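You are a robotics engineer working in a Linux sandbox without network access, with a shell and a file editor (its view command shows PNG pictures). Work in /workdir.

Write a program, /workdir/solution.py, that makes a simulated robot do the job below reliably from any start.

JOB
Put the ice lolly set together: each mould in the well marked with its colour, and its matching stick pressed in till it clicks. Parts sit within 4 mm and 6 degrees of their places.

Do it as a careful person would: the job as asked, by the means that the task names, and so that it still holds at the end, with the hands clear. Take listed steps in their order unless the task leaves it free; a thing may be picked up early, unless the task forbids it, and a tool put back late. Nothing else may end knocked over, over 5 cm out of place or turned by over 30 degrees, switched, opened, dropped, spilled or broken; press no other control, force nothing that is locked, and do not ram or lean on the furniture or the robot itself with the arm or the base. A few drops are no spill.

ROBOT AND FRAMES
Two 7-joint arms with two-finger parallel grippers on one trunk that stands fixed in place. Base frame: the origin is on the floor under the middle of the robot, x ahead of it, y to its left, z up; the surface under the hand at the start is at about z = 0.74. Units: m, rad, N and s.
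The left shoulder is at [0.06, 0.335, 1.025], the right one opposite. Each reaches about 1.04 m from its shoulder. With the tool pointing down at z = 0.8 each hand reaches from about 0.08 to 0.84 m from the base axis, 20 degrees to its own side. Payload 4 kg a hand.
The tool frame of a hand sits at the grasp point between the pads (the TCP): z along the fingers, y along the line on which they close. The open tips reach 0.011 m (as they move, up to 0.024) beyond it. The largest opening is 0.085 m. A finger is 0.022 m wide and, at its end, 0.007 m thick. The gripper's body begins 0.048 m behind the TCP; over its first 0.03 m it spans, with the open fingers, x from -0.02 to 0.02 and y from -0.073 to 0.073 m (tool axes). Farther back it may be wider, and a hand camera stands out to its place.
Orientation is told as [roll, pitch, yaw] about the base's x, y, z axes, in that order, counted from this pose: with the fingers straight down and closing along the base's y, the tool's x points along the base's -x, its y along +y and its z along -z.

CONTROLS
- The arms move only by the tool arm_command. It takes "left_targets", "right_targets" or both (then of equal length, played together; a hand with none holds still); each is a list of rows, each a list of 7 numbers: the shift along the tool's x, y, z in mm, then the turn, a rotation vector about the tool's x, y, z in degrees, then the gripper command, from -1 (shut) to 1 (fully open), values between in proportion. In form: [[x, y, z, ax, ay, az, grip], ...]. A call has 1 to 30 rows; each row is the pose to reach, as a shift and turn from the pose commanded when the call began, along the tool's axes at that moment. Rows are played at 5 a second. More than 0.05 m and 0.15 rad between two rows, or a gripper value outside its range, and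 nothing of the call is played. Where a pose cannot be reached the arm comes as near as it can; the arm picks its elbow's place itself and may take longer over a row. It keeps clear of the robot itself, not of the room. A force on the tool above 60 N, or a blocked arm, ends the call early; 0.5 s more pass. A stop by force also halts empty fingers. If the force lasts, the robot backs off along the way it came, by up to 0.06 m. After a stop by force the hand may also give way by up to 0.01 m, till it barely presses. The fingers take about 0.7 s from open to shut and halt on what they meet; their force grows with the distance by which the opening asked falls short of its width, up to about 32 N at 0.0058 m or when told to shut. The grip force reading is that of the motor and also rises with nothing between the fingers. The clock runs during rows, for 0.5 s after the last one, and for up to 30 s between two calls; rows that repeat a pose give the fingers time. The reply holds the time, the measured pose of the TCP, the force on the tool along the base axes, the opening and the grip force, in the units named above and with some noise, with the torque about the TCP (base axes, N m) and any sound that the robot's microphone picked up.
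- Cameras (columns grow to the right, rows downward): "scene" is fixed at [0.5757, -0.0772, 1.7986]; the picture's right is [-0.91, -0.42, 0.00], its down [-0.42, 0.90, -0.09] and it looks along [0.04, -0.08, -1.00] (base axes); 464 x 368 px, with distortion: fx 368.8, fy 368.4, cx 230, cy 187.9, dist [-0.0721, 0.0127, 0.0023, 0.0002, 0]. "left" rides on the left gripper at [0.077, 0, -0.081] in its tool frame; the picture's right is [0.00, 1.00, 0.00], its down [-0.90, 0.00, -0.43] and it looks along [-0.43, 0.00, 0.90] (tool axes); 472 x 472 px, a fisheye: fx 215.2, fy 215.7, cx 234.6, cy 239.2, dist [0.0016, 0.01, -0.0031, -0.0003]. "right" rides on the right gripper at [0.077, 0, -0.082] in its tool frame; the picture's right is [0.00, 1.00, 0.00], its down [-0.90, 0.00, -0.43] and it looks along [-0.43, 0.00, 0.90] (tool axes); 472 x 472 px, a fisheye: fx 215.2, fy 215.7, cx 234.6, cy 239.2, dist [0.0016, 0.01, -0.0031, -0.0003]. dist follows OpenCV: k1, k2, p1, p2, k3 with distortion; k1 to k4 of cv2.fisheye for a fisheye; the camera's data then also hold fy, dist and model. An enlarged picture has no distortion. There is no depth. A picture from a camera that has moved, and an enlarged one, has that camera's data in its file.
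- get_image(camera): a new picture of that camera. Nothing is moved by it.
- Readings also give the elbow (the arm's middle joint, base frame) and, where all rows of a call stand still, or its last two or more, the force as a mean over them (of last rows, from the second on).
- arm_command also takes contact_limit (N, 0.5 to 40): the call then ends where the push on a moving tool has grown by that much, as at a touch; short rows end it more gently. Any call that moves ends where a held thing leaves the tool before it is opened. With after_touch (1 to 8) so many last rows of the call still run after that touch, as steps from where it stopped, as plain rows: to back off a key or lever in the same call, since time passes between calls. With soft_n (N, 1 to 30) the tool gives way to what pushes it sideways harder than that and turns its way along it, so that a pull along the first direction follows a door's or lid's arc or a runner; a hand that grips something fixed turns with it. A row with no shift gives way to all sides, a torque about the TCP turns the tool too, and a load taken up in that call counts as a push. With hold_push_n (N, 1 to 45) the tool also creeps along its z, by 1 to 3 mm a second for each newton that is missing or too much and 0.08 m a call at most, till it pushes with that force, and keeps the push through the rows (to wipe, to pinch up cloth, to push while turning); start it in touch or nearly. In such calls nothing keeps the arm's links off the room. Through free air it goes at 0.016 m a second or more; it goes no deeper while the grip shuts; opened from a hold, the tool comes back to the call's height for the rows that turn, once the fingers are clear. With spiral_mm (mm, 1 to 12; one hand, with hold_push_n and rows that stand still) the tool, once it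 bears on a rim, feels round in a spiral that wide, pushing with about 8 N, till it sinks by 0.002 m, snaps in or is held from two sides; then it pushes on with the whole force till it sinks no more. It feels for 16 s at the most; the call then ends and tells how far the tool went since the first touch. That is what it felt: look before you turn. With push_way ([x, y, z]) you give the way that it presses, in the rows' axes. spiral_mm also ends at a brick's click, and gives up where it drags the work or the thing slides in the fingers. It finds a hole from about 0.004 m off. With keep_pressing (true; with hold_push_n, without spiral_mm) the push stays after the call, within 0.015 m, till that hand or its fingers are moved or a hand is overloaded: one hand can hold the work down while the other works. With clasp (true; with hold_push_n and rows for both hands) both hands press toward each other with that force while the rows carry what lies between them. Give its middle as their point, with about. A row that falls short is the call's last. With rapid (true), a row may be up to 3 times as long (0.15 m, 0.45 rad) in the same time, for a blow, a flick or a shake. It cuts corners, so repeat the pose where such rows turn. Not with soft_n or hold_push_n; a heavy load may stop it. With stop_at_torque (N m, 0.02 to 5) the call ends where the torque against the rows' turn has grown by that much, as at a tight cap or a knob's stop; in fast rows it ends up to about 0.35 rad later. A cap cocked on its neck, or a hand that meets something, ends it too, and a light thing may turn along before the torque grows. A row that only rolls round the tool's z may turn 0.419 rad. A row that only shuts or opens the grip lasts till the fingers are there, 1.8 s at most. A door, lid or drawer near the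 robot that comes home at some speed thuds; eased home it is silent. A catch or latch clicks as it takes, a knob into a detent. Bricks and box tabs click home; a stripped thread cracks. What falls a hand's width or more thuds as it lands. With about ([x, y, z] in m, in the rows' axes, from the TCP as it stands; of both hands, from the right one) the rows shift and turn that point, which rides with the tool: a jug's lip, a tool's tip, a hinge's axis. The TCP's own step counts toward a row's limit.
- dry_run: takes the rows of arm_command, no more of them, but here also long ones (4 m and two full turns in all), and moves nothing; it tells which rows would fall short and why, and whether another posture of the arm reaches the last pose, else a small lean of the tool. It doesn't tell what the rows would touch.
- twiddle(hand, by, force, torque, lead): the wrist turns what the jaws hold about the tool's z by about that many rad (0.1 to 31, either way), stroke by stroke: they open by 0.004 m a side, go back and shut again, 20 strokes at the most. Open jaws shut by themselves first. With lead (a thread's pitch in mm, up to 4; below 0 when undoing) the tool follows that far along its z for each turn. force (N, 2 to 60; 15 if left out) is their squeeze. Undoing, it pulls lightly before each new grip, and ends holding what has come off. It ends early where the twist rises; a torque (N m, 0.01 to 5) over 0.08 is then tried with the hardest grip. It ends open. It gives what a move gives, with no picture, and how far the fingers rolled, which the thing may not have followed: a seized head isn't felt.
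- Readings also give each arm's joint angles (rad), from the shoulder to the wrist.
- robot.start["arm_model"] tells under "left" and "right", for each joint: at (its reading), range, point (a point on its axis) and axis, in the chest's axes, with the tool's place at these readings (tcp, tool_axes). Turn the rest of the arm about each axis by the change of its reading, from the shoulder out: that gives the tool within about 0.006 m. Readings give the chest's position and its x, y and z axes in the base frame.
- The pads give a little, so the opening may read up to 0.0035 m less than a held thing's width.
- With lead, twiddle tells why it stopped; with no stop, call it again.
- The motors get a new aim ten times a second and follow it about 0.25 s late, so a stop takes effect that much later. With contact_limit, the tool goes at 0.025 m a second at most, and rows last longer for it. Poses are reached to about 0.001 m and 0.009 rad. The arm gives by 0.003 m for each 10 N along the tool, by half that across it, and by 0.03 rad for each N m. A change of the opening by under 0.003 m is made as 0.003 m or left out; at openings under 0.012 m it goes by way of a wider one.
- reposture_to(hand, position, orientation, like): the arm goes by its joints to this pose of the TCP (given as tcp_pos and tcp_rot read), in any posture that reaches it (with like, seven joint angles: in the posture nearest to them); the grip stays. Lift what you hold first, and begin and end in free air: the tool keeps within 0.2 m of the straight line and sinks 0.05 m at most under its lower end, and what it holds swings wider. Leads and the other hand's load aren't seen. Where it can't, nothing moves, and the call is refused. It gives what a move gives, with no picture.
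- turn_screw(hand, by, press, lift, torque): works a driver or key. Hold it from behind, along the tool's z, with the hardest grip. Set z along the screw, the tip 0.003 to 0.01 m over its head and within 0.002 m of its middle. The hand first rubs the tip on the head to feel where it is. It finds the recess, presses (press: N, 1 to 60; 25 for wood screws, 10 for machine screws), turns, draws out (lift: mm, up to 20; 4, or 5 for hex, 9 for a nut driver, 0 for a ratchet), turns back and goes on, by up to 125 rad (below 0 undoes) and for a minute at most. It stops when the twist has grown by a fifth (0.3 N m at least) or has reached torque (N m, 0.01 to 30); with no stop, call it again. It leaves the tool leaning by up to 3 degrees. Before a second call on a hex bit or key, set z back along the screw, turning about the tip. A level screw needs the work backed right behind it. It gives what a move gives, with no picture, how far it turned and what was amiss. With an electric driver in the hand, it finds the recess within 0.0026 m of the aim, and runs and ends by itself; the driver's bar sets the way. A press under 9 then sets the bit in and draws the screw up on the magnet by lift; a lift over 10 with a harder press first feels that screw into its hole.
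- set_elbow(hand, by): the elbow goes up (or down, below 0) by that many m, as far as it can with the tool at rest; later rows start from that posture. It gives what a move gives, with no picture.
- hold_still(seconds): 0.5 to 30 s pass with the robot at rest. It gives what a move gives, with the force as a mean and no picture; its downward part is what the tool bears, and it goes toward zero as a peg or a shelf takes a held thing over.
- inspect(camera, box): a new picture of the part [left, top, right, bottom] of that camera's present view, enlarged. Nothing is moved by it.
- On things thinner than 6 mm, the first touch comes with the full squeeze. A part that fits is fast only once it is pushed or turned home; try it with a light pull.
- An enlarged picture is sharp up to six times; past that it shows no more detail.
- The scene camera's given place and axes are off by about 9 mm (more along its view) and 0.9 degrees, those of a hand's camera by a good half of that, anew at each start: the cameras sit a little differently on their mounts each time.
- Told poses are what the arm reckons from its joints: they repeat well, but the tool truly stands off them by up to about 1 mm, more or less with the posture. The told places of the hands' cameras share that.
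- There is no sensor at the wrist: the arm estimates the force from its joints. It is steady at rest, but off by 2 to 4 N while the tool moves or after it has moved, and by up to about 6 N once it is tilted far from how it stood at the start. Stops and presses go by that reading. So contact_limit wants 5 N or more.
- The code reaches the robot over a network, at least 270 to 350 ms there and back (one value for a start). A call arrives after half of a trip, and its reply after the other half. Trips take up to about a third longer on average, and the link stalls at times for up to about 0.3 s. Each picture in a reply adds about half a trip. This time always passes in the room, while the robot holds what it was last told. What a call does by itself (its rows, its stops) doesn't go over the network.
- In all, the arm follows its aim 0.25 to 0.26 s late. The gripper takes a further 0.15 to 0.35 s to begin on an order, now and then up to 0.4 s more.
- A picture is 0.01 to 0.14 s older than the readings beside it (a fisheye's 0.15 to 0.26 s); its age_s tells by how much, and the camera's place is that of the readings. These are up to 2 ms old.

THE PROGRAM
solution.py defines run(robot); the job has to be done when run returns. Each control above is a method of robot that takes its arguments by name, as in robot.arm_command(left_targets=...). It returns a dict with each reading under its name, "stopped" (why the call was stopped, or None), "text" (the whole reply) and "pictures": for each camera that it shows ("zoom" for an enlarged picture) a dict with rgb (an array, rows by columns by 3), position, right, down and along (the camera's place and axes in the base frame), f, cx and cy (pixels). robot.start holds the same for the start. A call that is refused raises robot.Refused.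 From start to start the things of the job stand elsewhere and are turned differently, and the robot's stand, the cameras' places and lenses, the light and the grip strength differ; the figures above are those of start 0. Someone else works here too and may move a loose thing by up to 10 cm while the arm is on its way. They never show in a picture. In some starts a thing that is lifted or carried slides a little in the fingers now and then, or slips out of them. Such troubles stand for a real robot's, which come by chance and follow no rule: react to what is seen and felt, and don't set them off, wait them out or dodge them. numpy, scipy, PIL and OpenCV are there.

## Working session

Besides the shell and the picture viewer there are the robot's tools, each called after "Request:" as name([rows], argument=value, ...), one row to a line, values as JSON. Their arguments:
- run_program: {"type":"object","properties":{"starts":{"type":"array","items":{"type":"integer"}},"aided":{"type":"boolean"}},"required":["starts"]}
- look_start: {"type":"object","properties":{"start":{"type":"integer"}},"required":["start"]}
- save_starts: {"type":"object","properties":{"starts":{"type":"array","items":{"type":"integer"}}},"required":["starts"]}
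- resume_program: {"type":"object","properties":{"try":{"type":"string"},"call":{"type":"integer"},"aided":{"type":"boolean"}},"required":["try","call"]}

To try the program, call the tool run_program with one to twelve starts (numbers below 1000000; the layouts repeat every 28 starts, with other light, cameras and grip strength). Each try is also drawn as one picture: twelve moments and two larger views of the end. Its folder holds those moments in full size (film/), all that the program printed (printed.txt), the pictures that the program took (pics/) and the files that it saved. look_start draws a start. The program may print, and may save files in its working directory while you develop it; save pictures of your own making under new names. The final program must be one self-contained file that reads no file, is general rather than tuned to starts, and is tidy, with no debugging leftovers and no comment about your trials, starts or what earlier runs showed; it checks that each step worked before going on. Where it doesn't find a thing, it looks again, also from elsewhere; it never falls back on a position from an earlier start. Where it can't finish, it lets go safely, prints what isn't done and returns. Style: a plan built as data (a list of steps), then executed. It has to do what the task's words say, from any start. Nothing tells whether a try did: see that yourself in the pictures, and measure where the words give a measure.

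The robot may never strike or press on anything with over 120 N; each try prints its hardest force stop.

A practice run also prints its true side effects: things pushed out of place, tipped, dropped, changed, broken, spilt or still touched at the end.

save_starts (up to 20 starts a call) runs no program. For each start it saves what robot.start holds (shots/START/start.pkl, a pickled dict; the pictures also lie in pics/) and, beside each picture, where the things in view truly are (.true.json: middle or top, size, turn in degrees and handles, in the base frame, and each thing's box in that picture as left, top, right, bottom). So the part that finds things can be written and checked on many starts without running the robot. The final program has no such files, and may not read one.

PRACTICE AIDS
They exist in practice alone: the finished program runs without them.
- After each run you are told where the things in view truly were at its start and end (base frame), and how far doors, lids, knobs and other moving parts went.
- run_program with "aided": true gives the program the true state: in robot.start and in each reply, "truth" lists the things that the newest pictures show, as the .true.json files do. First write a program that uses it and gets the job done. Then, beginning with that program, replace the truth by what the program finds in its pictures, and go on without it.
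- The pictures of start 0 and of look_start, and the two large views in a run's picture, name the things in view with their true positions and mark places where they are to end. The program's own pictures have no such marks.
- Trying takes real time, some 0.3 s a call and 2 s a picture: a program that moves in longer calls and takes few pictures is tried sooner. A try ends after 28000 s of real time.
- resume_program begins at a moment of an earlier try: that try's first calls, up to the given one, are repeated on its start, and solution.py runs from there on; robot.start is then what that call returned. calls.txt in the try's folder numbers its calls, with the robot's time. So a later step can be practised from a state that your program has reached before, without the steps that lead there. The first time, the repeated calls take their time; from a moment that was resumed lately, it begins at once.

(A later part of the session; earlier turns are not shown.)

View /workdir/runs/018_start56003/film.png

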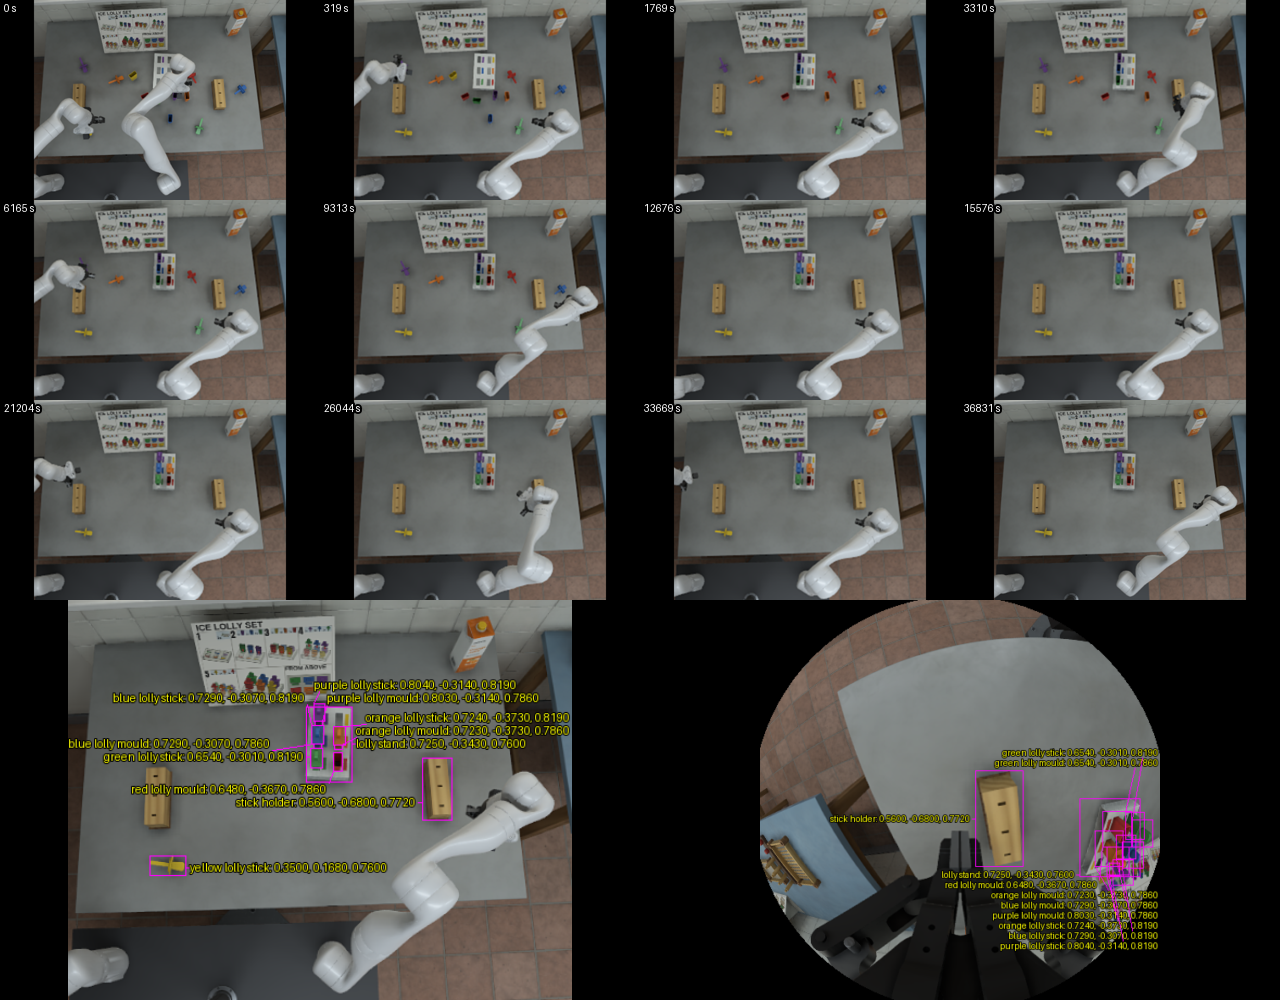

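```bash
cd /workdir && wc -l src/*.py && cat build.sh && cat src/j_job.py
```

```text
   108 src/a_head.py
    82 src/b_kin.py
   131 src/c_shapes.py
   197 src/d_view.py
    61 src/e_fit.py
   132 src/e_pattern.py
   118 src/e_search.py
   165 src/f_body.py
   148 src/f_scene.py
   164 src/g_pilot.py
   248 src/h_grips.py
   459 src/j_job.py
    53 src/x_dev.py
    42 src/x_rec.py
  2108 total
#!/bin/bash
# build.sh          -> final solution ;  build.sh dev [extra files] -> with recorder
cd /workdir
if [ "$1" = dev ]; then shift; cat src/[a-w]_*.py "$@" src/x_rec.py > solution.py; else cat src/[a-w]_*.py | grep -v "#DEV" > solution.py; fi
python3 -m py_compile solution.py && wc -l solution.py
# ---------------------------------------------------------------- the steps

SURVEY = {"left": (0.40, 0.08), "right": (-0.74, -0.48, -0.22)}
ABOVE_SEAT = {"mould": 0.056, "stick": 0.085}
# How far a held part may be off along and about the tool's axes: as gripped, after a slide, and after a swing.
FIRM = (0.0012, 0.0012, 0.0012, 0.015, 0.015, 0.015)
SLID = (0.005, 0.002, 0.005, 0.03, 0.06, 0.03)
SWUNG = (0.008, 0.002, 0.008, 0.05, 0.3, 0.05)
# Tries at pressing a stick home: shifts across and along the fingers' closing line (mm), and the first force (N).
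PRESSES = [(0, 0, 14), (3.5, 0, 14), (-3.5, 0, 14), (0, 3, 14), (0, -3, 14), (0, 0, 26), (6.5, 0, 14), (-6.5, 0, 14)]


class Job:
    """The steps of the job. Each checks its own outcome and raises a Setback where that is amiss."""

    def __init__(self, robot):
        self.body, self.scene = Body(robot), Scene()
        self.pilot = Pilot(self.body, self.scene)
        self.planner = Planner(self.pilot, self.scene)
        self.views = []
        self.cleared = set()

    # ------------------------------------------------------------ looking

    def held_part(self):
        return self.body.load.part if self.body.load else None

    def sweep(self, offset=0.0):
        """Pictures of the whole table, from both hands in turn."""
        views = []
        for hand in HANDS:
            self.pilot.make_room_for(hand)
            stops = [(0.42, y, 0.05) for y in SURVEY[hand][::-1]] + [(0.64, y, 0.3) for y in SURVEY[hand]]
            for x, y, lean in stops:
                height = 1.04 if self.body.holds(hand) else 1.0
                self.pilot.travel(hand, leaning((x - offset / 2, y + offset * SIDE[hand], height), -0.3, lean))
                views.append(self.body.look(hand))
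        return views

    def look_around(self, point, count=3):
        """Pictures of one place from several sides."""
        hands = sorted(HANDS, key=lambda hand: -SIDE[hand] * point[1] + 0.3 * (hand in self.pilot.parked))
        for hand in hands:
            poses = self.pilot.viewpoints(hand, point, count)
            if len(poses) == count:
                self.pilot.make_room_for(hand)
                views = []
                for pose in poses:
                    self.pilot.travel(hand, pose)
                    views.append(self.body.look(hand))
                return views
        return []

    def survey(self):
        """Looks over the table till the stand is found."""
        for offset in (0, -0.1, 0.08):
            self.views = self.sweep(offset)
            found = find_stand(self.views)
            if found is not None:
                self.scene.stand.pose, self.scene.well_colours = found
                return
        raise Setback("the stand is nowhere to be seen")

    def calibrate(self, hand):
        """Learns how a hand's camera sits on its mount, from several looks at the stand's labels."""
        body, scene = self.body, self.scene
        self.pilot.make_room_for(hand)
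        views = [view for view in self.views if view.camera == hand]
        found = None
        for count, pose in enumerate(self.pilot.viewpoints(hand, carry(scene.stand.pose, LABELS.mean(axis=0)), 9), 1):
            self.pilot.travel(hand, pose)
            views.append(body.look(hand, scene.stand.corners()))
            if count >= 5 and (found := find_mount(views, scene.stand.pose, scene.well_colours)):
                break
        if found is None:
            self.survey()
            raise Setback(f"the {hand} camera's views of the stand don't agree")
        body.mounts[hand], scene.stand.pose = found
        for view in views:
            view.pose = view.told @ body.mounts[hand]

    def locate(self, views=None):
        """Finds all things in the views. Those still missing are looked for closely, then all over the table."""
        scene = self.scene
        views = self.views if views is None else views
        for offset in (None, 0, -0.1):
            views = views if offset is None else self.sweep(offset)
            scene.refresh(views, self.held_part())
            for thing in scene.missing(self.held_part()):
                for place in scene.hints(thing, views)[:2]:
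                    if thing.pose is None and not scene.stand_lost:
                        scene.refresh(self.look_around(place), self.held_part())
            wanted = [thing for thing in scene.missing(self.held_part()) if thing.kind != "holder" or offset is None]
            if not wanted and not scene.stand_lost:
                break
        if scene.stand_lost:
            raise Setback("the stand is nowhere to be seen")
        scene.sure = True

    def review(self, place=None):
        """Looks again at the things round a place, or at everything."""
        self.scene.sure = False
        self.locate(self.sweep() if place is None else self.look_around(place))

    def check_round(self, hand, point):
        """Makes sure that the things round a point are still where they were."""
        doubted = [thing for thing in self.scene.doubts(self.body.look(hand), point) if thing not in self.cleared]
        if doubted:
            self.cleared.update(doubted)
            raise Mishap(f"the {doubted[0]} is not where it was", doubted[0].middle())

    def measure(self, hand, thing):
        """Corrects a thing's pose from an enlarged picture, unless too little of it shows there."""
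        fit = self.scene.fit(thing, [self.body.look(hand, thing.corners())], reach=0.008)
        log('measure', thing, fit, thing.pose)  #DEV
        if fit.seen < 0.08:
            return
        if fit.agree < 0.55:
            raise Setback(f"the {thing} is not to be seen where it was", thing.middle())
        if thing.kind == "stand":
            self.scene.place_stand(fit.pose)
        else:
            thing.pose = fit.pose

    def measure_load(self):
        """Finds how the held part sits in the fingers; tells whether the picture leaves no doubt of that."""
        body, load = self.body, self.body.load
        tool, held = body.pose(load.hand), body.held()
        view = body.look(load.hand, held.corners(), past_load=False)
        twins = [thing for thing in self.scene.known() if thing.colour == held.colour]

        def fit_from(guess, spread, reach=0.007):
            return fit_pose({held.colour: PIECES[held.kind]}, [view], guess, spread, reach, twins, tool[:3, :3])

        best, slid = fit_from(held.pose, FIRM, 0.004), fit_from(held.pose, SLID)
        if slid.agree > best.agree + 0.03:
            best = slid
        pads = tool @ frame(0.012 * Z)
        for angle, slip in itertools.product((0, 0.3, -0.3, 0.6, -0.6, 1, -1), (0, 0.01)) if best.agree < 0.66 else ():
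            swung = fit_from(shifted(pads @ frame(axes=turn(angle * Y)) @ inverse(pads) @ held.pose, -slip * Z), SWUNG)
            if swung.holds(max(0.7, best.agree + 0.05), 0.1):
                best = swung
        log('in hand', held, best, held.pose)  #DEV
        if best.holds(0.55):
            load.grip = replace(load.grip, grasp=inverse(best.pose) @ tool)
        return best.agree >= 0.55 or best.seen < 0.06

    # ------------------------------------------------------------ taking and leaving

    def withdraw(self, hand, opening):
        """Opens the fingers and draws the hand back the way it came."""
        body = self.body
        body.load = None
        body.grip(hand, opening)
        tool = body.pose(hand)
        body.go(hand, backed(tool, NEAR), pace=0.012)
        body.slide(hand, hovering(tool))

    def pick(self, part, move):
        body, hand, grip = self.body, move.hand, move.grip
        self.pilot.make_room_for(hand)
        planned = part.pose @ grip.aim
        posture = self.planner.ways(hand, planned[None], "table")[1][0, 2]
        body.grip(hand, grip.opening)
        self.pilot.travel(hand, hovering(planned), posture)
        self.check_round(hand, part.middle())
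        self.measure(hand, part)
        body.go(hand, backed(part.pose @ grip.aim, NEAR))
        self.measure(hand, part)
        aim = part.pose @ grip.aim
        if gap(aim, planned)[0] > 0.004 and np.isinf(self.planner.pick_costs(
                part, grip, self.scene.obstacles(without=part))[HANDS.index(hand)]):
            body.go(hand, hovering(aim))
            return
        body.go(hand, backed(aim, 0.035))
        body.slide(hand, aim, contact_limit=7)
        if gap(body.pose(hand), aim)[0] < 0.003:
            body.grip(hand, 0)
        log('grip', body.width(hand), grip.width, gap(body.pose(hand), aim), body.readings['stopped'])  #DEV
        if abs(body.width(hand) - grip.width + 0.001) > 0.004:
            self.withdraw(hand, grip.opening)
            raise Setback(f"the fingers did not close on the {part}", part.middle())
        place = part.middle()
        started = self.scene.started(part)
        body.load, part.pose, part.seated = Load(hand, part, grip), None, False
        if started:
            body.sounds.clear()
            self.square_up(hand, move.pose)
            self.press_home(hand, move.pose)
            self.leave_in(part, hand)
            return
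        if not body.slide(hand, shifted(body.pose(hand), LIFTS["table"] * Z), contact_limit=15):
            self.withdraw(hand, grip.opening)
            raise Setback(f"the {part} is caught on something", place)
        self.measure_load()

    def carry_over(self, move):
        """Brings the held part over its next place."""
        tool = move.pose @ self.body.load.grip.grasp
        posture = self.planner.ways(move.hand, tool[None], move.place)[1][0, 1]
        self.pilot.make_room_for(move.hand)
        self.pilot.travel(move.hand, shifted(tool, LIFTS[move.place] * Z), posture)
        self.check_round(move.hand, move.pose[:3, 3])

    def still_fits(self, move, pose):
        """Whether the held part can be left at a pose the way it now sits in the fingers."""
        grip = self.body.load.grip
        costs = self.planner.costs((pose @ grip.grasp)[None], grip, move.place, self.scene.obstacles(), GIVE)
        return np.isfinite(costs[0, HANDS.index(move.hand)])

    def lower(self, hand, pose, beyond, limit):
        """Lowers the held part till it bears on something; tells how far over a pose it then is."""
        tool = pose @ self.body.load.grip.grasp
        self.body.bear(hand, shifted(tool, -beyond * Z), limit)
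        log('lower %.1f' % (1000 * (self.body.pose(hand)[2, 3] - tool[2, 3])), self.body.readings[hand + '_force'], bool(self.body.readings['stopped']), ''.join(self.body.sounds[-2:]))  #DEV
        return self.body.pose(hand)[2, 3] - tool[2, 3]

    def set_down(self, part, move):
        """Leaves the held part on a free stretch of the table."""
        body, hand = self.body, move.hand
        if self.measure_load() and not self.still_fits(move, move.pose):
            return
        body.slide(hand, shifted(move.pose @ body.load.grip.grasp, 0.008 * Z), pace=0.012, contact_limit=7)
        self.lower(hand, move.pose, 0.003, 6)
        part.pose = move.pose
        self.withdraw(hand, body.load.grip.opening)
        self.measure(hand, part)

    def line_up(self, part, move):
        """Brings the held part right over its seat; tells whether it can go in the way it sits in the fingers."""
        body, scene, hand = self.body, self.scene, move.hand
        offset = inverse(scene.seat(part)) @ move.pose
        for attempt in range(4):
            if not self.measure_load():
                return False
            if attempt == 0 or part.kind == "mould":
                self.measure(hand, scene.stand)
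            if part.kind == "stick":
                self.measure(hand, scene.parts["mould", part.colour])
            move.pose = scene.seat(part) @ offset
            if not self.still_fits(move, move.pose):
                return False
            over = shifted(move.pose @ body.load.grip.grasp, ABOVE_SEAT[part.kind] * Z)
            distance, angle = gap(body.pose(hand), over)
            body.go(hand, over)
            if distance < 0.004 and angle < 0.06:
                break
        return True

    def drop_in(self, hand, pose):
        """Lowers a mould into its well, or a stick onto its mould's rim; tells whether it went all the way."""
        tool = pose @ self.body.load.grip.grasp
        self.body.slide(hand, shifted(tool, 0.008 * Z), contact_limit=7)
        return self.body.pose(hand)[2, 3] < tool[2, 3] + 0.012 and self.lower(hand, pose, 0.004, 6) < 0.004

    def start_in(self, hand, pose):
        """Lowers a stick's blade into its mould; tells whether it passed the rim."""
        tool = pose @ self.body.load.grip.grasp
        self.body.slide(hand, shifted(tool, GRIPPED * Z), contact_limit=7)
        return self.body.pose(hand)[2, 3] < tool[2, 3] + GRIPPED + 0.008

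    def square_up(self, hand, pose):
        """Brings a held stick whose blade is in its mould over a pose, with its plug just clear of the rim."""
        body = self.body
        tool = pose @ body.load.grip.grasp
        height = body.pose(hand)[2, 3] - tool[2, 3]
        body.slide(hand, shifted(body.pose(hand), max(0.01 - height, 0) * Z), pace=0.002)
        body.slide(hand, shifted(tool, max(0.01, height) * Z), pace=0.002, contact_limit=10)

    def press_home(self, hand, pose):
        """Presses the held stick down till it clicks: harder if it is in the mould, aside if it is on the rim."""
        side = self.body.pose(hand)[:3, 1]
        for attempt, (across, along, force) in enumerate(PRESSES):
            aim = shifted(pose, (across * np.cross(side, Z) + along * side) / 1000)
            if attempt:
                self.square_up(hand, aim)
            for limit in (force, force + 14):
                height = self.lower(hand, aim, 0.003 + limit / 2200, limit)
                if self.body.heard_click():
                    return
                if 0.0035 < height < 0.009:
                    break

    def leave_in(self, part, hand):
        """Lets go of a part in the stand, and checks how it sits."""
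        part.pose = self.body.held().pose
        try:
            self.withdraw(hand, self.body.load.grip.opening)
        finally:
            part.clicked |= self.body.heard_click()
        self.scene.settle(part)
        self.measure(hand, part)
        self.scene.settle(part)

    def fit_in(self, part, move):
        """Puts the held part into its seat, or a stick on its mould's rim, and lets it go."""
        body, hand = self.body, move.hand
        pressed = part.kind == "stick" and move.place == "seat"
        for shift in ((0, 0), (0, 0), (2, 0), (-2, 0), (0, 2), (0, -2)):
            if not self.line_up(part, move):
                break
            body.sounds.clear()
            if (self.start_in if pressed else self.drop_in)(hand, move.pose @ frame(mm(*shift, 0))):
                if pressed:
                    self.press_home(hand, move.pose)
                self.leave_in(part, hand)
                return
            body.go(hand, shifted(move.pose @ body.load.grip.grasp, ABOVE_SEAT[part.kind] * Z))
        body.go(hand, shifted(move.pose @ body.load.grip.grasp, LIFTS["seat"] * Z))
        if self.still_fits(move, move.pose):
            self.put_aside()

    def put_aside(self):
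        """Leaves whatever is held on the table."""
        body, planner = self.body, self.planner
        for _ in range(4):
            load = body.load
            if load is None:
                return
            move = planner.next_move(load.part, load, places=("table",)) or planner.way_out(load, body.held())
            if move:
                self.carry_over(move)
                self.set_down(load.part, move)
        if body.load is not None:
            raise Hindered(f"there is no room to put the {body.load.part} down")

    def carry_out(self, part, move):
        """Takes a part up, or puts the held one at its next place; a carry that fails is less liked from then on."""
        log('MOVE', part, bool(self.body.load), move, self.planner.last_cost, self.body.readings['t'])  #DEV
        try:
            if self.body.load is None:
                self.pick(part, move)
            else:
                self.carry_over(move)
                (self.set_down if move.place == "table" else self.fit_in)(part, move)
        except Setback as setback:
            self.planner.failed.append((move, 0.25 if isinstance(setback, Mishap) else 1))
            raise

    def push(self, part, hand, path, posture):
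        """Slides a part over the table with the shut fingers, and looks where it has gone."""
        body = self.body
        over, start, end, away = path
        log('PUSH', part, hand, part.middle(), start[:3, 3], end[:3, 3])  #DEV
        self.pilot.make_room_for(hand)
        body.grip(hand, 0)
        self.pilot.travel(hand, over, posture)
        self.check_round(hand, part.middle())
        if body.slide(hand, start, contact_limit=7):
            body.slide(hand, end, contact_limit=7)
            part.pose = None
        body.go(hand, shifted(body.pose(hand), away[:3, 3] - end[:3, 3]))
        body.grip(hand, OPEN)
        self.review(np.r_[end[:2, 3], TABLE + 0.03])

    def make_way(self, part):
        """Moves what may keep a part from being taken to its place: the part itself, or a neighbour."""
        if self.body.load is None:
            push = self.planner.push(part)
            if push:
                return self.push(part, *push)
            clearing = self.planner.clearing_move(part)
            if clearing is None:
                raise Hindered(f"there is no way to bring the {part} to its place")
            self.carry_out(*clearing)
            if self.body.load is not None:
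                self.carry_out(*clearing)
        self.put_aside()

    def seat(self, kind, colour):
        """Brings a part to its seat, by way of other stops where no one grip will do."""
        body, scene = self.body, self.scene
        part = scene.parts[kind, colour]
        if self.held_part() not in (None, part):
            self.put_aside()
        move = None
        for _ in range(14):
            if part.seated:
                self.planner.failed, self.cleared = [], set()
                return
            if kind == "stick" and not scene.parts["mould", colour].seated:
                raise Hindered(f"the {colour} mould is not in its well")
            if part.pose is None and body.load is None:
                raise Setback(f"the {part} is nowhere to be seen")
            if move is None or body.load is None or not self.still_fits(move, move.pose):
                places = ("seat",) if scene.started(part) else ("seat", "rim", "table")
                move = self.planner.next_move(part, body.load, places)
            if move is None:
                self.make_way(part)
            else:
                self.carry_out(part, move)
        raise Hindered(f"the {part} does not go into its place")

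    def inspect(self):
        """Looks the finished set over from several sides."""
        self.put_aside()
        self.review(self.scene.stand.middle() + 0.06 * Z)

    def let_go(self):
        """Lowers a part that is still held till it bears on something, and leaves it there."""
        body, load = self.body, self.body.load
        if load is not None:
            height = body.held().corners()[:, 2].min() - TABLE
            body.slide(load.hand, shifted(body.pose(load.hand), -height * Z), contact_limit=6)
            self.withdraw(load.hand, load.grip.opening)

    def park(self):
        for hand in sorted(HANDS, key=self.pilot.parked.__contains__):
            self.pilot.park(hand)


# ---------------------------------------------------------------- the plan

PREPARATION = [("survey",), ("calibrate", "right"), ("calibrate", "left"), ("locate",)]
FINISH = [("put_aside",), ("let_go",), ("park",)]


def assembly_plan(job):
    """The steps that are still to do: the moulds, once more those that were hindered, then the sticks,
    first in the row that the other would hinder."""
    scene = job.scene
    rows = [[scene.parts["stick", colour] for colour in scene.well_colours[row]] for row in (slice(3), slice(3, 6))]
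    if job.planner.hindrance(*rows[::-1]) > job.planner.hindrance(*rows):
        rows.reverse()
    moulds = [scene.parts["mould", colour] for colour in COLOURS]
    parts = [*moulds, *moulds, *rows[0][::-1], *rows[1][::-1]]
    return [("seat", part.kind, part.colour) for part in parts if not part.seated] + [("inspect",)]


def attempt(job, step, tries=9):
    """Takes one step, and after a setback again with a new look; tells whether it was done."""
    setback = None
    for _ in range(tries):
        try:
            if setback is not None and step[0] in ("seat", "inspect"):
                job.review(getattr(setback, "place", None))
            getattr(job, step[0])(*step[1:])
            return True
        except Exception as error:
            setback = error
            if not isinstance(error, Setback): print(traceback.format_exc())  #DEV
            print(f"{' '.join(step)}: {error}")
            if isinstance(error, Hindered):
                break
    return False


def run(robot):
    job = Job(robot)
    parts = job.scene.parts.values()
    ready = all(attempt(job, step) for step in PREPARATION)
    for rounds_left in (2, 1, 0):
        for step in assembly_plan(job) if ready else ():
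            attempt(job, step)
        ready = ready and rounds_left and not all(part.seated for part in parts) and attempt(job, ("review",))
    for step in FINISH:
        attempt(job, step)
    left = [str(part) for part in parts if not part.seated]
    print(f"Not in place: {', '.join(left)}." if left else "All moulds are in their wells, and all sticks clicked in.")
```

```bash
cd /workdir && cat src/a_head.py src/c_shapes.py src/g_pilot.py
```

```text
import itertools
from dataclasses import dataclass, replace

import cv2
import numpy as np
from scipy.linalg import block_diag
from scipy.optimize import least_squares
from scipy.spatial import ConvexHull
from scipy.spatial.transform import Rotation

HANDS = ("left", "right")
COLOURS = ("purple", "blue", "green", "yellow", "orange", "red")
X, Y, Z = np.eye(3)
TOOL_DOWN = np.diag([-1.0, 1.0, -1.0])
TABLE = 0.74
OPEN = 0.085


class Setback(Exception):
    """Something did not go as planned, at a place if that is known; after a new look it can be tried again."""

    def __init__(self, message, place=None):
        super().__init__(message)
        self.place = place


class Mishap(Setback):
    """A setback that came by chance and tells little about the plan: a part slipped, or a thing was moved."""


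class Hindered(Setback):
    """A step can't be taken as things stand; it may be once others are done."""


# ---------------------------------------------------------------- rigid motions

def turn(vector):
    return Rotation.from_rotvec(vector).as_matrix()


def turn_vector(matrix):
    return Rotation.from_matrix(matrix).as_rotvec()


def frame(position=(0, 0, 0), axes=None):
    pose = np.eye(4)
    pose[:3, 3] = position
    if axes is not None:
        pose[:3, :3] = axes
    return pose


def level(x, y, yaw, z=TABLE):
    return frame((x, y, z), turn(yaw * Z))


def nudge(vector):
    """A small motion: three shifts, then a rotation vector."""
    return frame(vector[:3], turn(vector[3:6]))


def as_vector(pose):
    return np.r_[pose[:3, 3], turn_vector(pose[:3, :3])]


def inverse(pose):
    axes = pose[:3, :3].T
    return frame(-axes @ pose[:3, 3], axes)


def carry(pose, points):
    return np.asarray(points) @ pose[:3, :3].T + pose[:3, 3]


def shifted(pose, vector):
    return frame(vector) @ pose


def gap(a, b):
    """Distance and angle between two poses."""
    cosine = (np.sum(a[:3, :3] * b[:3, :3]) - 1) / 2
    return np.linalg.norm(a[:3, 3] - b[:3, 3]), np.arccos(np.clip(cosine, -1, 1))


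def between(a, b, share):
    spin = turn(share * turn_vector(b[:3, :3] @ a[:3, :3].T))
    return frame(a[:3, 3] + share * (b[:3, 3] - a[:3, 3]), spin @ a[:3, :3])


def unit(vector):
    return vector / np.maximum(np.linalg.norm(vector, axis=-1, keepdims=True), 1e-12)


def heading(pose):
    return np.arctan2(pose[1, 0], pose[0, 0])


def wrap(angle):
    return (angle + np.pi) % (2 * np.pi) - np.pi


def many_turns(axis, angles):
    """Rotation matrices about one unit axis, for an array of angles."""
    cross = np.cross(np.eye(3), axis)
    sine, cosine = np.sin(angles)[..., None, None], np.cos(angles)[..., None, None]
    return np.eye(3) + sine * cross + (1 - cosine) * (cross @ cross)


# ---------------------------------------------------------------- shapes

def mm(*values):
    return np.array(values, float) / 1000


def box(low, high):
    """A box from two corners in mm, as (pose, half size)."""
    low, high = mm(*low), mm(*high)
    return frame((low + high) / 2), np.abs(high - low) / 2


def moved(pose, boxes):
    return [(pose @ place, half) for place, half in boxes]


def loft(*sections):
    """Corners of a convex body through rounded rectangles (z, half x, half y, radius), in mm."""
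    arc = np.linspace(0, np.pi / 2, 3)
    corners = []
    for z, a, b, r in sections:
        quarter = np.c_[a - r + r * np.cos(arc), b - r + r * np.sin(arc), np.full(3, z)]
        corners += [quarter * (i, j, 1) for i in (-1, 1) for j in (-1, 1)]
    return np.unique(np.concatenate(corners), axis=0) / 1000


def tongue(root, end, root_half, end_half, radius, half_thickness):
    """Corners of a flat plate along z with a rounded end, in mm."""
    way, arc = np.sign(end - root), np.linspace(0, np.pi / 2, 5)
    corners = []
    for inset, y in ((0, half_thickness - 0.7), (0.7, half_thickness)):
        x = np.r_[root_half - inset, end_half - radius + (radius - inset) * np.cos(arc)]
        z = np.r_[root, end - way * radius + way * (radius - inset) * np.sin(arc)]
        corners += [np.c_[i * x, np.full(6, j * y), z] for i in (-1, 1) for j in (-1, 1)]
    return np.concatenate(corners) / 1000


# A mould's frame lies in its rim and a stick's under its cap, so they coincide once it is pressed in.
# The frames of the stand, a holder and the leaflet lie on the table.
PIECES = {
    "mould": [loft((0, 24.2, 12.3, 4), (-0.8, 24.95, 13, 4.5), (-83.2, 20.5, 8.85, 4.5), (-84, 19.8, 8.2, 4))],
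    "stick": [loft((0, 28, 16, 1), (0.8, 28.8, 16.8, 1.8), (2.65, 28.8, 16.8, 1.8), (3.45, 28, 16, 1)),
              tongue(3.45, 41.4, 10.7, 13.8, 7.7, 5.65), tongue(-6, -62.1, 5.9, 5.9, 4.9, 2),
              loft((0, 22.9, 11.5, 1), (-6, 19.7, 8.4, 1))],
    "holder": [loft((4, 30, 90, 0), (64, 30, 90, 0))],
}
SHEET = frame(axes=turn(np.radians(62) * X))
SOLIDS = {
    "mould": [box((-25, -13, -40), (25, 13, 0)), box((-23, -11, -85), (23, 11, -40))],
    "stick": [box((-29, -17, 0), (29, 17, 3.5)), box((-14, -6, 3.5), (14, 6, 42)),
              box((-6, -2, -62), (6, 2, -6)), box((-22, -10, -6), (22, 10, 0))],
    "holder": [box((-34, -94, 0), (34, 94, 4)), box((-30, -90, 4), (30, 90, 64))],
    "stand": [box((-118, -68, 0), (118, 68, 40))],
    "leaflet": moved(SHEET, [box((-230, -10, -120), (230, 320, 15))]),
}
WELLS = np.array([mm(x, y, 40) for y in (36, -30) for x in (-75, 0, 75)])
LABELS = WELLS - mm(0, 25, 0)
LABEL = np.array([mm(-20, -6, 0), mm(20, -6, 0), mm(20, 6, 0), mm(-20, 6, 0)])
SEAT_HEIGHT = 0.049
GRIPPED = 0.042
PATCHES = carry(SHEET, [mm(x, y, 0) for y in (82, 44) for x in (88, 132, 176)])
HALF_TURN = frame(axes=turn(np.pi * Z))

# How a part can lie on the table, the steadiest ways first.
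RESTS = {
    "mould": [frame(mm(0, 0, 85)), frame(mm(0, 40, 13), turn(np.radians(-87.2) * X)),
              frame(mm(40, 0, 25), turn(np.radians(87) * Y)), frame(axes=turn(np.pi * X))],
    "stick": [frame(mm(0, 0, 17.3), turn(np.radians(106.1) * X)),
              frame(mm(0, 0, 16.5), turn(np.radians(76.5) * X))],
}

TABLE_TOP = box((190, -1000, 640), (1250, 700, 740))
ROOM = [box((-100, -460, 600), (180, 460, 750)), box((-130, -60, 750), (-10, 60, 1900)),
        box((0, 275, 750), (120, 395, 950)), box((0, -395, 750), (120, -275, 950)),
        box((950, -1000, 740), (1250, 700, 1600))]
ANYTHING = box((220, -900, 740), (950, 600, 875))


def tip_reach(width):
    """How far the fingertips stand beyond the TCP at an opening."""
    return np.sqrt(0.0571 ** 2 - (width / 2 - 0.0049) ** 2) - 0.0325


def finger_boxes(width, closed=None):
    """The fingers at an opening, or all that they sweep on their way to the closed one."""
    closed = width if closed is None else closed
    outer, inner, tip = 500 * width, 500 * closed, 1000 * tip_reach(closed)
    return [box((x, side * near, tip - high), (-x, side * (outer + far), tip - low))
            for side in (1, -1)
            for x, near, far, high, low in ((11, inner, 7.5, 38, 0), (11, inner + 7, 16, 42, 10),
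                                            (20, inner + 4, 31, 64, 36))]


def hand_boxes(width, closed=None):
    links = max(68, 500 * width + 34)
    return finger_boxes(width, closed) + [
        box((-23, -links, -92), (23, links, -32)), box((-43, -48, -165), (43, 48, -83)),
        box((55, -19, -125), (101, 19, -70)), box((30, -52, -183), (81, 52, -132)),
        box((-67, -25, -145), (-38, 25, -95)), box((-48, -48, -310), (48, 48, -165))]


def stacked(boxes):
    return np.array([pose for pose, _ in boxes]), np.array([half for _, half in boxes])


def box_distance(points, boxes):
    """Distances from points (any shape by 3) to each of the boxes."""
    poses, halves = stacked(boxes)
    offsets = np.einsum("bi,bij->bj", poses[:, :3, 3], poses[:, :3, :3])
    local = (points @ np.hstack(poses[:, :3, :3])).reshape(*points.shape[:-1], -1, 3) - offsets
    return np.linalg.norm(np.maximum(np.abs(local) - halves, 0), axis=-1)


def clearance(poses, boxes, obstacles, enough=0.03):
    """For each pose, the least gap between the boxes carried there and the obstacles, up to enough."""
    places, halves = stacked(boxes)
    fixed, sizes = stacked(obstacles)
    moving = np.reshape(poses, (-1, 1, 4, 4)) @ places
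    near = box_distance(moving[..., :3, 3], obstacles) < np.linalg.norm(halves, axis=1)[:, None] + enough
    i, j, k = np.nonzero(near)
    one, other = moving[i, j, :3, :3], fixed[k, :3, :3]
    rows, other_rows = one.transpose(0, 2, 1), other.transpose(0, 2, 1)
    crossed = np.cross(rows[:, :, None], other_rows[:, None] + 1e-6).reshape(-1, 9, 3)
    axes = unit(np.concatenate([rows, other_rows, crossed], axis=1))
    apart = (np.abs(axes @ (moving[i, j, :3, 3:] - fixed[k, :3, 3:]))
             - np.abs(axes @ one) @ halves[j, :, None] - np.abs(axes @ other) @ sizes[k, :, None])
    gaps = np.full(len(moving), float(enough))
    np.minimum.at(gaps, i, apart.max(axis=(1, 2)))
    return gaps.reshape(np.shape(poses)[:-2])


# ---------------------------------------------------------------- moving about

SWIVELS = np.linspace(-1.4, 1.4, 15)
SIDE = {"left": 1, "right": -1}
SIGHT = turn(-0.25 * Y) @ Z
OTHER_ARM = {hand: [box((-10, -265 * side, 950), (150, -445 * side, 1500)),
                    box((230, -530 * side, 1050), (420, -710 * side, 1450))] for hand, side in SIDE.items()}


def leaning(position, yaw, lean):
    """A tool pose that points down and by lean ahead, turned by yaw."""
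    return frame(position, turn(yaw * Z) @ turn(-lean * Y) @ TOOL_DOWN)


def link_points(joints):
    """Points along the upper arm and the forearm, from the joints' points."""
    shoulder, elbow, wrist = (joints[..., None, i, :] for i in (1, 3, 5))
    shares = np.linspace(0, 1, 5)[:, None]
    return np.concatenate([shoulder + shares[2:] * (elbow - shoulder), elbow + shares[1:] * (wrist - elbow)], axis=-2)


class Pilot:
    """Finds postures and ways for an arm, and takes it along them; the other arm waits aside."""

    def __init__(self, body, scene):
        self.body, self.scene = body, scene
        self.parked = set()

    def postures(self, hand, paths):
        """For tool paths (n by m poses): the cost of the best way to hold the arm, and its m postures."""
        arm, count = self.body.arms[hand], paths.shape[:2]
        q = arm.solve(paths.reshape(-1, 4, 4), SWIVELS).reshape(*count, len(SWIVELS), 7)
        slack = np.minimum(q - arm.low, arm.high - q)
        bend, wrist = q[..., 3].min(axis=1), np.abs(q[..., 5]).min(axis=1)
        slack = np.delete(slack, 3, axis=-1).min(axis=(1, 3))
        folded = arm.high[3] - q[..., 3].max(axis=1)
        jerk = np.abs(q - q[:, :1]).max(axis=(1, 3))
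        cost = (0.4 * np.abs(SWIVELS - 0.4 * SIDE[hand]) + 6 * np.maximum(0, 0.45 - slack)
                + 4 * np.maximum(0, 0.7 - bend) + 4 * np.maximum(0, 0.3 - folded)
                + 3 * np.maximum(0, 0.5 - wrist) + np.maximum(0, jerk - 0.5)
                + 0.1 * np.abs(q[:, 0] - self.body.posture(hand)).max(axis=-1))
        cost[(slack < 0.12) | (bend < 0.22) | (folded < 0.04) | (wrist < 0.15) | (jerk > 1.3)] = np.inf
        usable = np.isfinite(cost)
        if usable.any():
            links = link_points(arm.forward(q.swapaxes(1, 2)[usable].reshape(-1, 7))[1])
            room = box_distance(links, [TABLE_TOP, *ROOM, ANYTHING, *OTHER_ARM[hand]]).reshape(usable.sum(), -1)
            cost[usable] += np.where(room.min(axis=1) < 0.055, np.inf, 0)
        best = cost.argmin(axis=1)
        return cost.min(axis=1), q[np.arange(count[0]), :, best]

    def raised(self, hand, posture, height):
        """A posture with the tool higher by about that much, drawn in where the arm is at its length."""
        arm = self.body.arms[hand]
        for _ in range(int(np.ceil(height / 0.04))):
            tool = arm.forward(posture)[0][0]
            inward = unit(arm.shoulder - tool[:3, 3]) * (1, 1, 0)
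            steps = [shifted(tool, 0.04 * Z + pull * inward) for pull in (0, 0.01, 0.02, -0.02)]
            higher, arrived = arm.refine([posture] * len(steps), np.array(steps), 10)
            usable = arrived & (arm.slack(higher) > 0.05) & (higher[:, 3] > 0.2)
            if not usable.any():
                break
            posture = higher[np.argmax(usable)]
        return posture

    def is_free(self, hand, start, end, obstacles):
        """Whether the joints can turn evenly between two postures with everything kept well clear."""
        q = np.linspace(start, end, int(np.abs(end - start).max() / 0.04) + 2)
        tools, joints, _ = self.body.arms[hand].forward(q)
        return (clearance(tools, self.body.boxes(hand), obstacles).min() > 0.022
                and box_distance(link_points(joints), obstacles + OTHER_ARM[hand]).min() > 0.045)

    def glide(self, hand, posture):
        """Leads the tool along the way it has when the joints turn evenly to a posture."""
        body, arm = self.body, self.body.arms[hand]
        tools = arm.forward(np.linspace(body.posture(hand), posture, 200))[0]
        steps = [max(np.array(gap(a, b)) / (0.035, 0.095)) for a, b in zip(tools, tools[1:])]
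        progress = np.r_[0, np.cumsum(steps)]
        marks = np.linspace(0, progress[-1], int(1.1 * progress[-1]) + 2)[1:]
        kept = body.follow(hand, tools[np.minimum(np.searchsorted(progress, marks), len(tools) - 1)])
        off = np.abs(posture - body.posture(hand)).max()
        if not kept or off > 0.9: log('glide', hand, kept, len(marks), np.round(posture - body.posture(hand), 2))  #DEV
        if not kept:
            self.swing(hand, posture)
        elif off > 0.45:
            for stop in np.linspace(body.posture(hand), posture, int(off / 0.5) + 2)[1:]:
                body.swing(hand, arm.refine(stop, tools[-1])[0][0])

    def swing(self, hand, posture, splits=3):
        """Has the robot turn the joints to a posture, in halves where it finds the way too wide."""
        start = self.body.posture(hand)
        if self.body.swing(hand, posture):
            return
        if splits == 0:
            raise Setback(f"the {hand} arm found no way")
        self.swing(hand, (start + posture) / 2, splits - 1)
        self.swing(hand, posture, splits - 1)

    def arch(self, hand, start, end):
        """Postures between two others, each raised where the tool would sink on the way."""
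        stops = np.linspace(start, end, 6)[1:-1]
        heights = self.body.arms[hand].forward(stops)[0][:, 2, 3]
        return [self.raised(hand, stop, 1.04 - height) for stop, height in zip(stops, heights)]

    def routes(self, hand, start, end):
        """Lists of postures that lead from over one posture to over another, the plainest first."""
        lifts = (0, 0.04, 0.08, 0.12, 0.2)
        starts, ends = ({lift: self.raised(hand, q, lift) for lift in lifts} for q in (start, end))
        middle = self.postures(hand, leaning((0.5, 0.2 * SIDE[hand], 1.08), 0, 0.3)[None, None])[1][0, 0]
        for detour, (rise, fall) in itertools.product(([], [middle]), sorted(itertools.product(lifts, repeat=2), key=sum)):
            yield [starts[rise], *detour, ends[fall]]
        for first, last in ((starts[lift], ends[lift]) for lift in (0.12, 0.2)):
            yield [first, *self.arch(hand, first, last), last]
            yield [first, *self.arch(hand, first, middle), middle, *self.arch(hand, middle, last), last]

    def travel(self, hand, goal, posture=None):
        """Takes the tool to a pose: straight up as far as needed, over by the joints, and straight down."""
        body, arm = self.body, self.body.arms[hand]
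        if posture is None:
            cost, postures = self.postures(hand, goal[None, None])
            if not np.isfinite(cost[0]):
                raise Setback(f"a pose is out of the {hand} arm's reach")
            posture = postures[0, 0]
        start, end = body.posture(hand), arm.refine(posture, goal)[0][0]
        known = self.scene.obstacles()
        worlds = [known + [ANYTHING], known] if self.scene.sure else [known + [ANYTHING]]
        way = next((way for obstacles in worlds for way in self.routes(hand, start, end)
                    if all(self.is_free(hand, a, b, obstacles) for a, b in zip(way, way[1:]))), None)
        if way is None:
            raise Setback(f"there is no free way for the {hand} arm")
        if len(way) > 2: log('travel', len(way))  #DEV
        self.parked.discard(hand)
        if not np.allclose(way[0], start):
            body.go(hand, arm.forward(way[0])[0][0])
        for stop in way[1:]:
            self.glide(hand, stop)
        body.go(hand, goal)

    def park(self, hand):
        if hand not in self.parked:
            self.travel(hand, leaning((0.33, 0.62 * SIDE[hand], 1.08), 0.3 * SIDE[hand], 0.1))
            self.parked.add(hand)

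    def make_room_for(self, hand):
        self.park(HANDS[1 - HANDS.index(hand)])

    def viewpoints(self, hand, target, count):
        """Tool poses from which a hand's camera sees a point, as unlike each other as the arm can make them."""
        eye = self.body.cameras[hand][:3, 3]
        grid = np.array(list(itertools.product(np.arange(-np.pi, np.pi, np.pi / 8), (-0.2, 0.05, 0.35, 0.6),
                                               (0.22, 0.27, 0.33, 0.42))))
        poses = np.array([leaning(target, yaw, lean) @ frame(-eye - distance * SIGHT) for yaw, lean, distance in grid])
        cost = self.postures(hand, poses[:, None])[0] + 6 * grid[:, 2]
        cost[clearance(poses, self.body.boxes(hand), [ANYTHING, *self.scene.obstacles()]) < 0.025] = np.inf
        sights, sides = poses[:, :3, :3] @ SIGHT, poses[:, :3, 1]
        novelty, chosen = 2 - 2 * np.linalg.norm(sights + Z, axis=1), []
        while len(chosen) < count and np.isfinite(cost).any():
            best = np.argmin(cost - novelty)
            cost[best] = np.inf
            apart = 4 * np.linalg.norm(sights - sights[best], axis=1) + np.linalg.norm(sides - sides[best], axis=1)
            novelty = np.minimum(novelty, apart) if chosen else np.minimum(apart, 3)
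            chosen.append(best)
        return list(poses[chosen])
```

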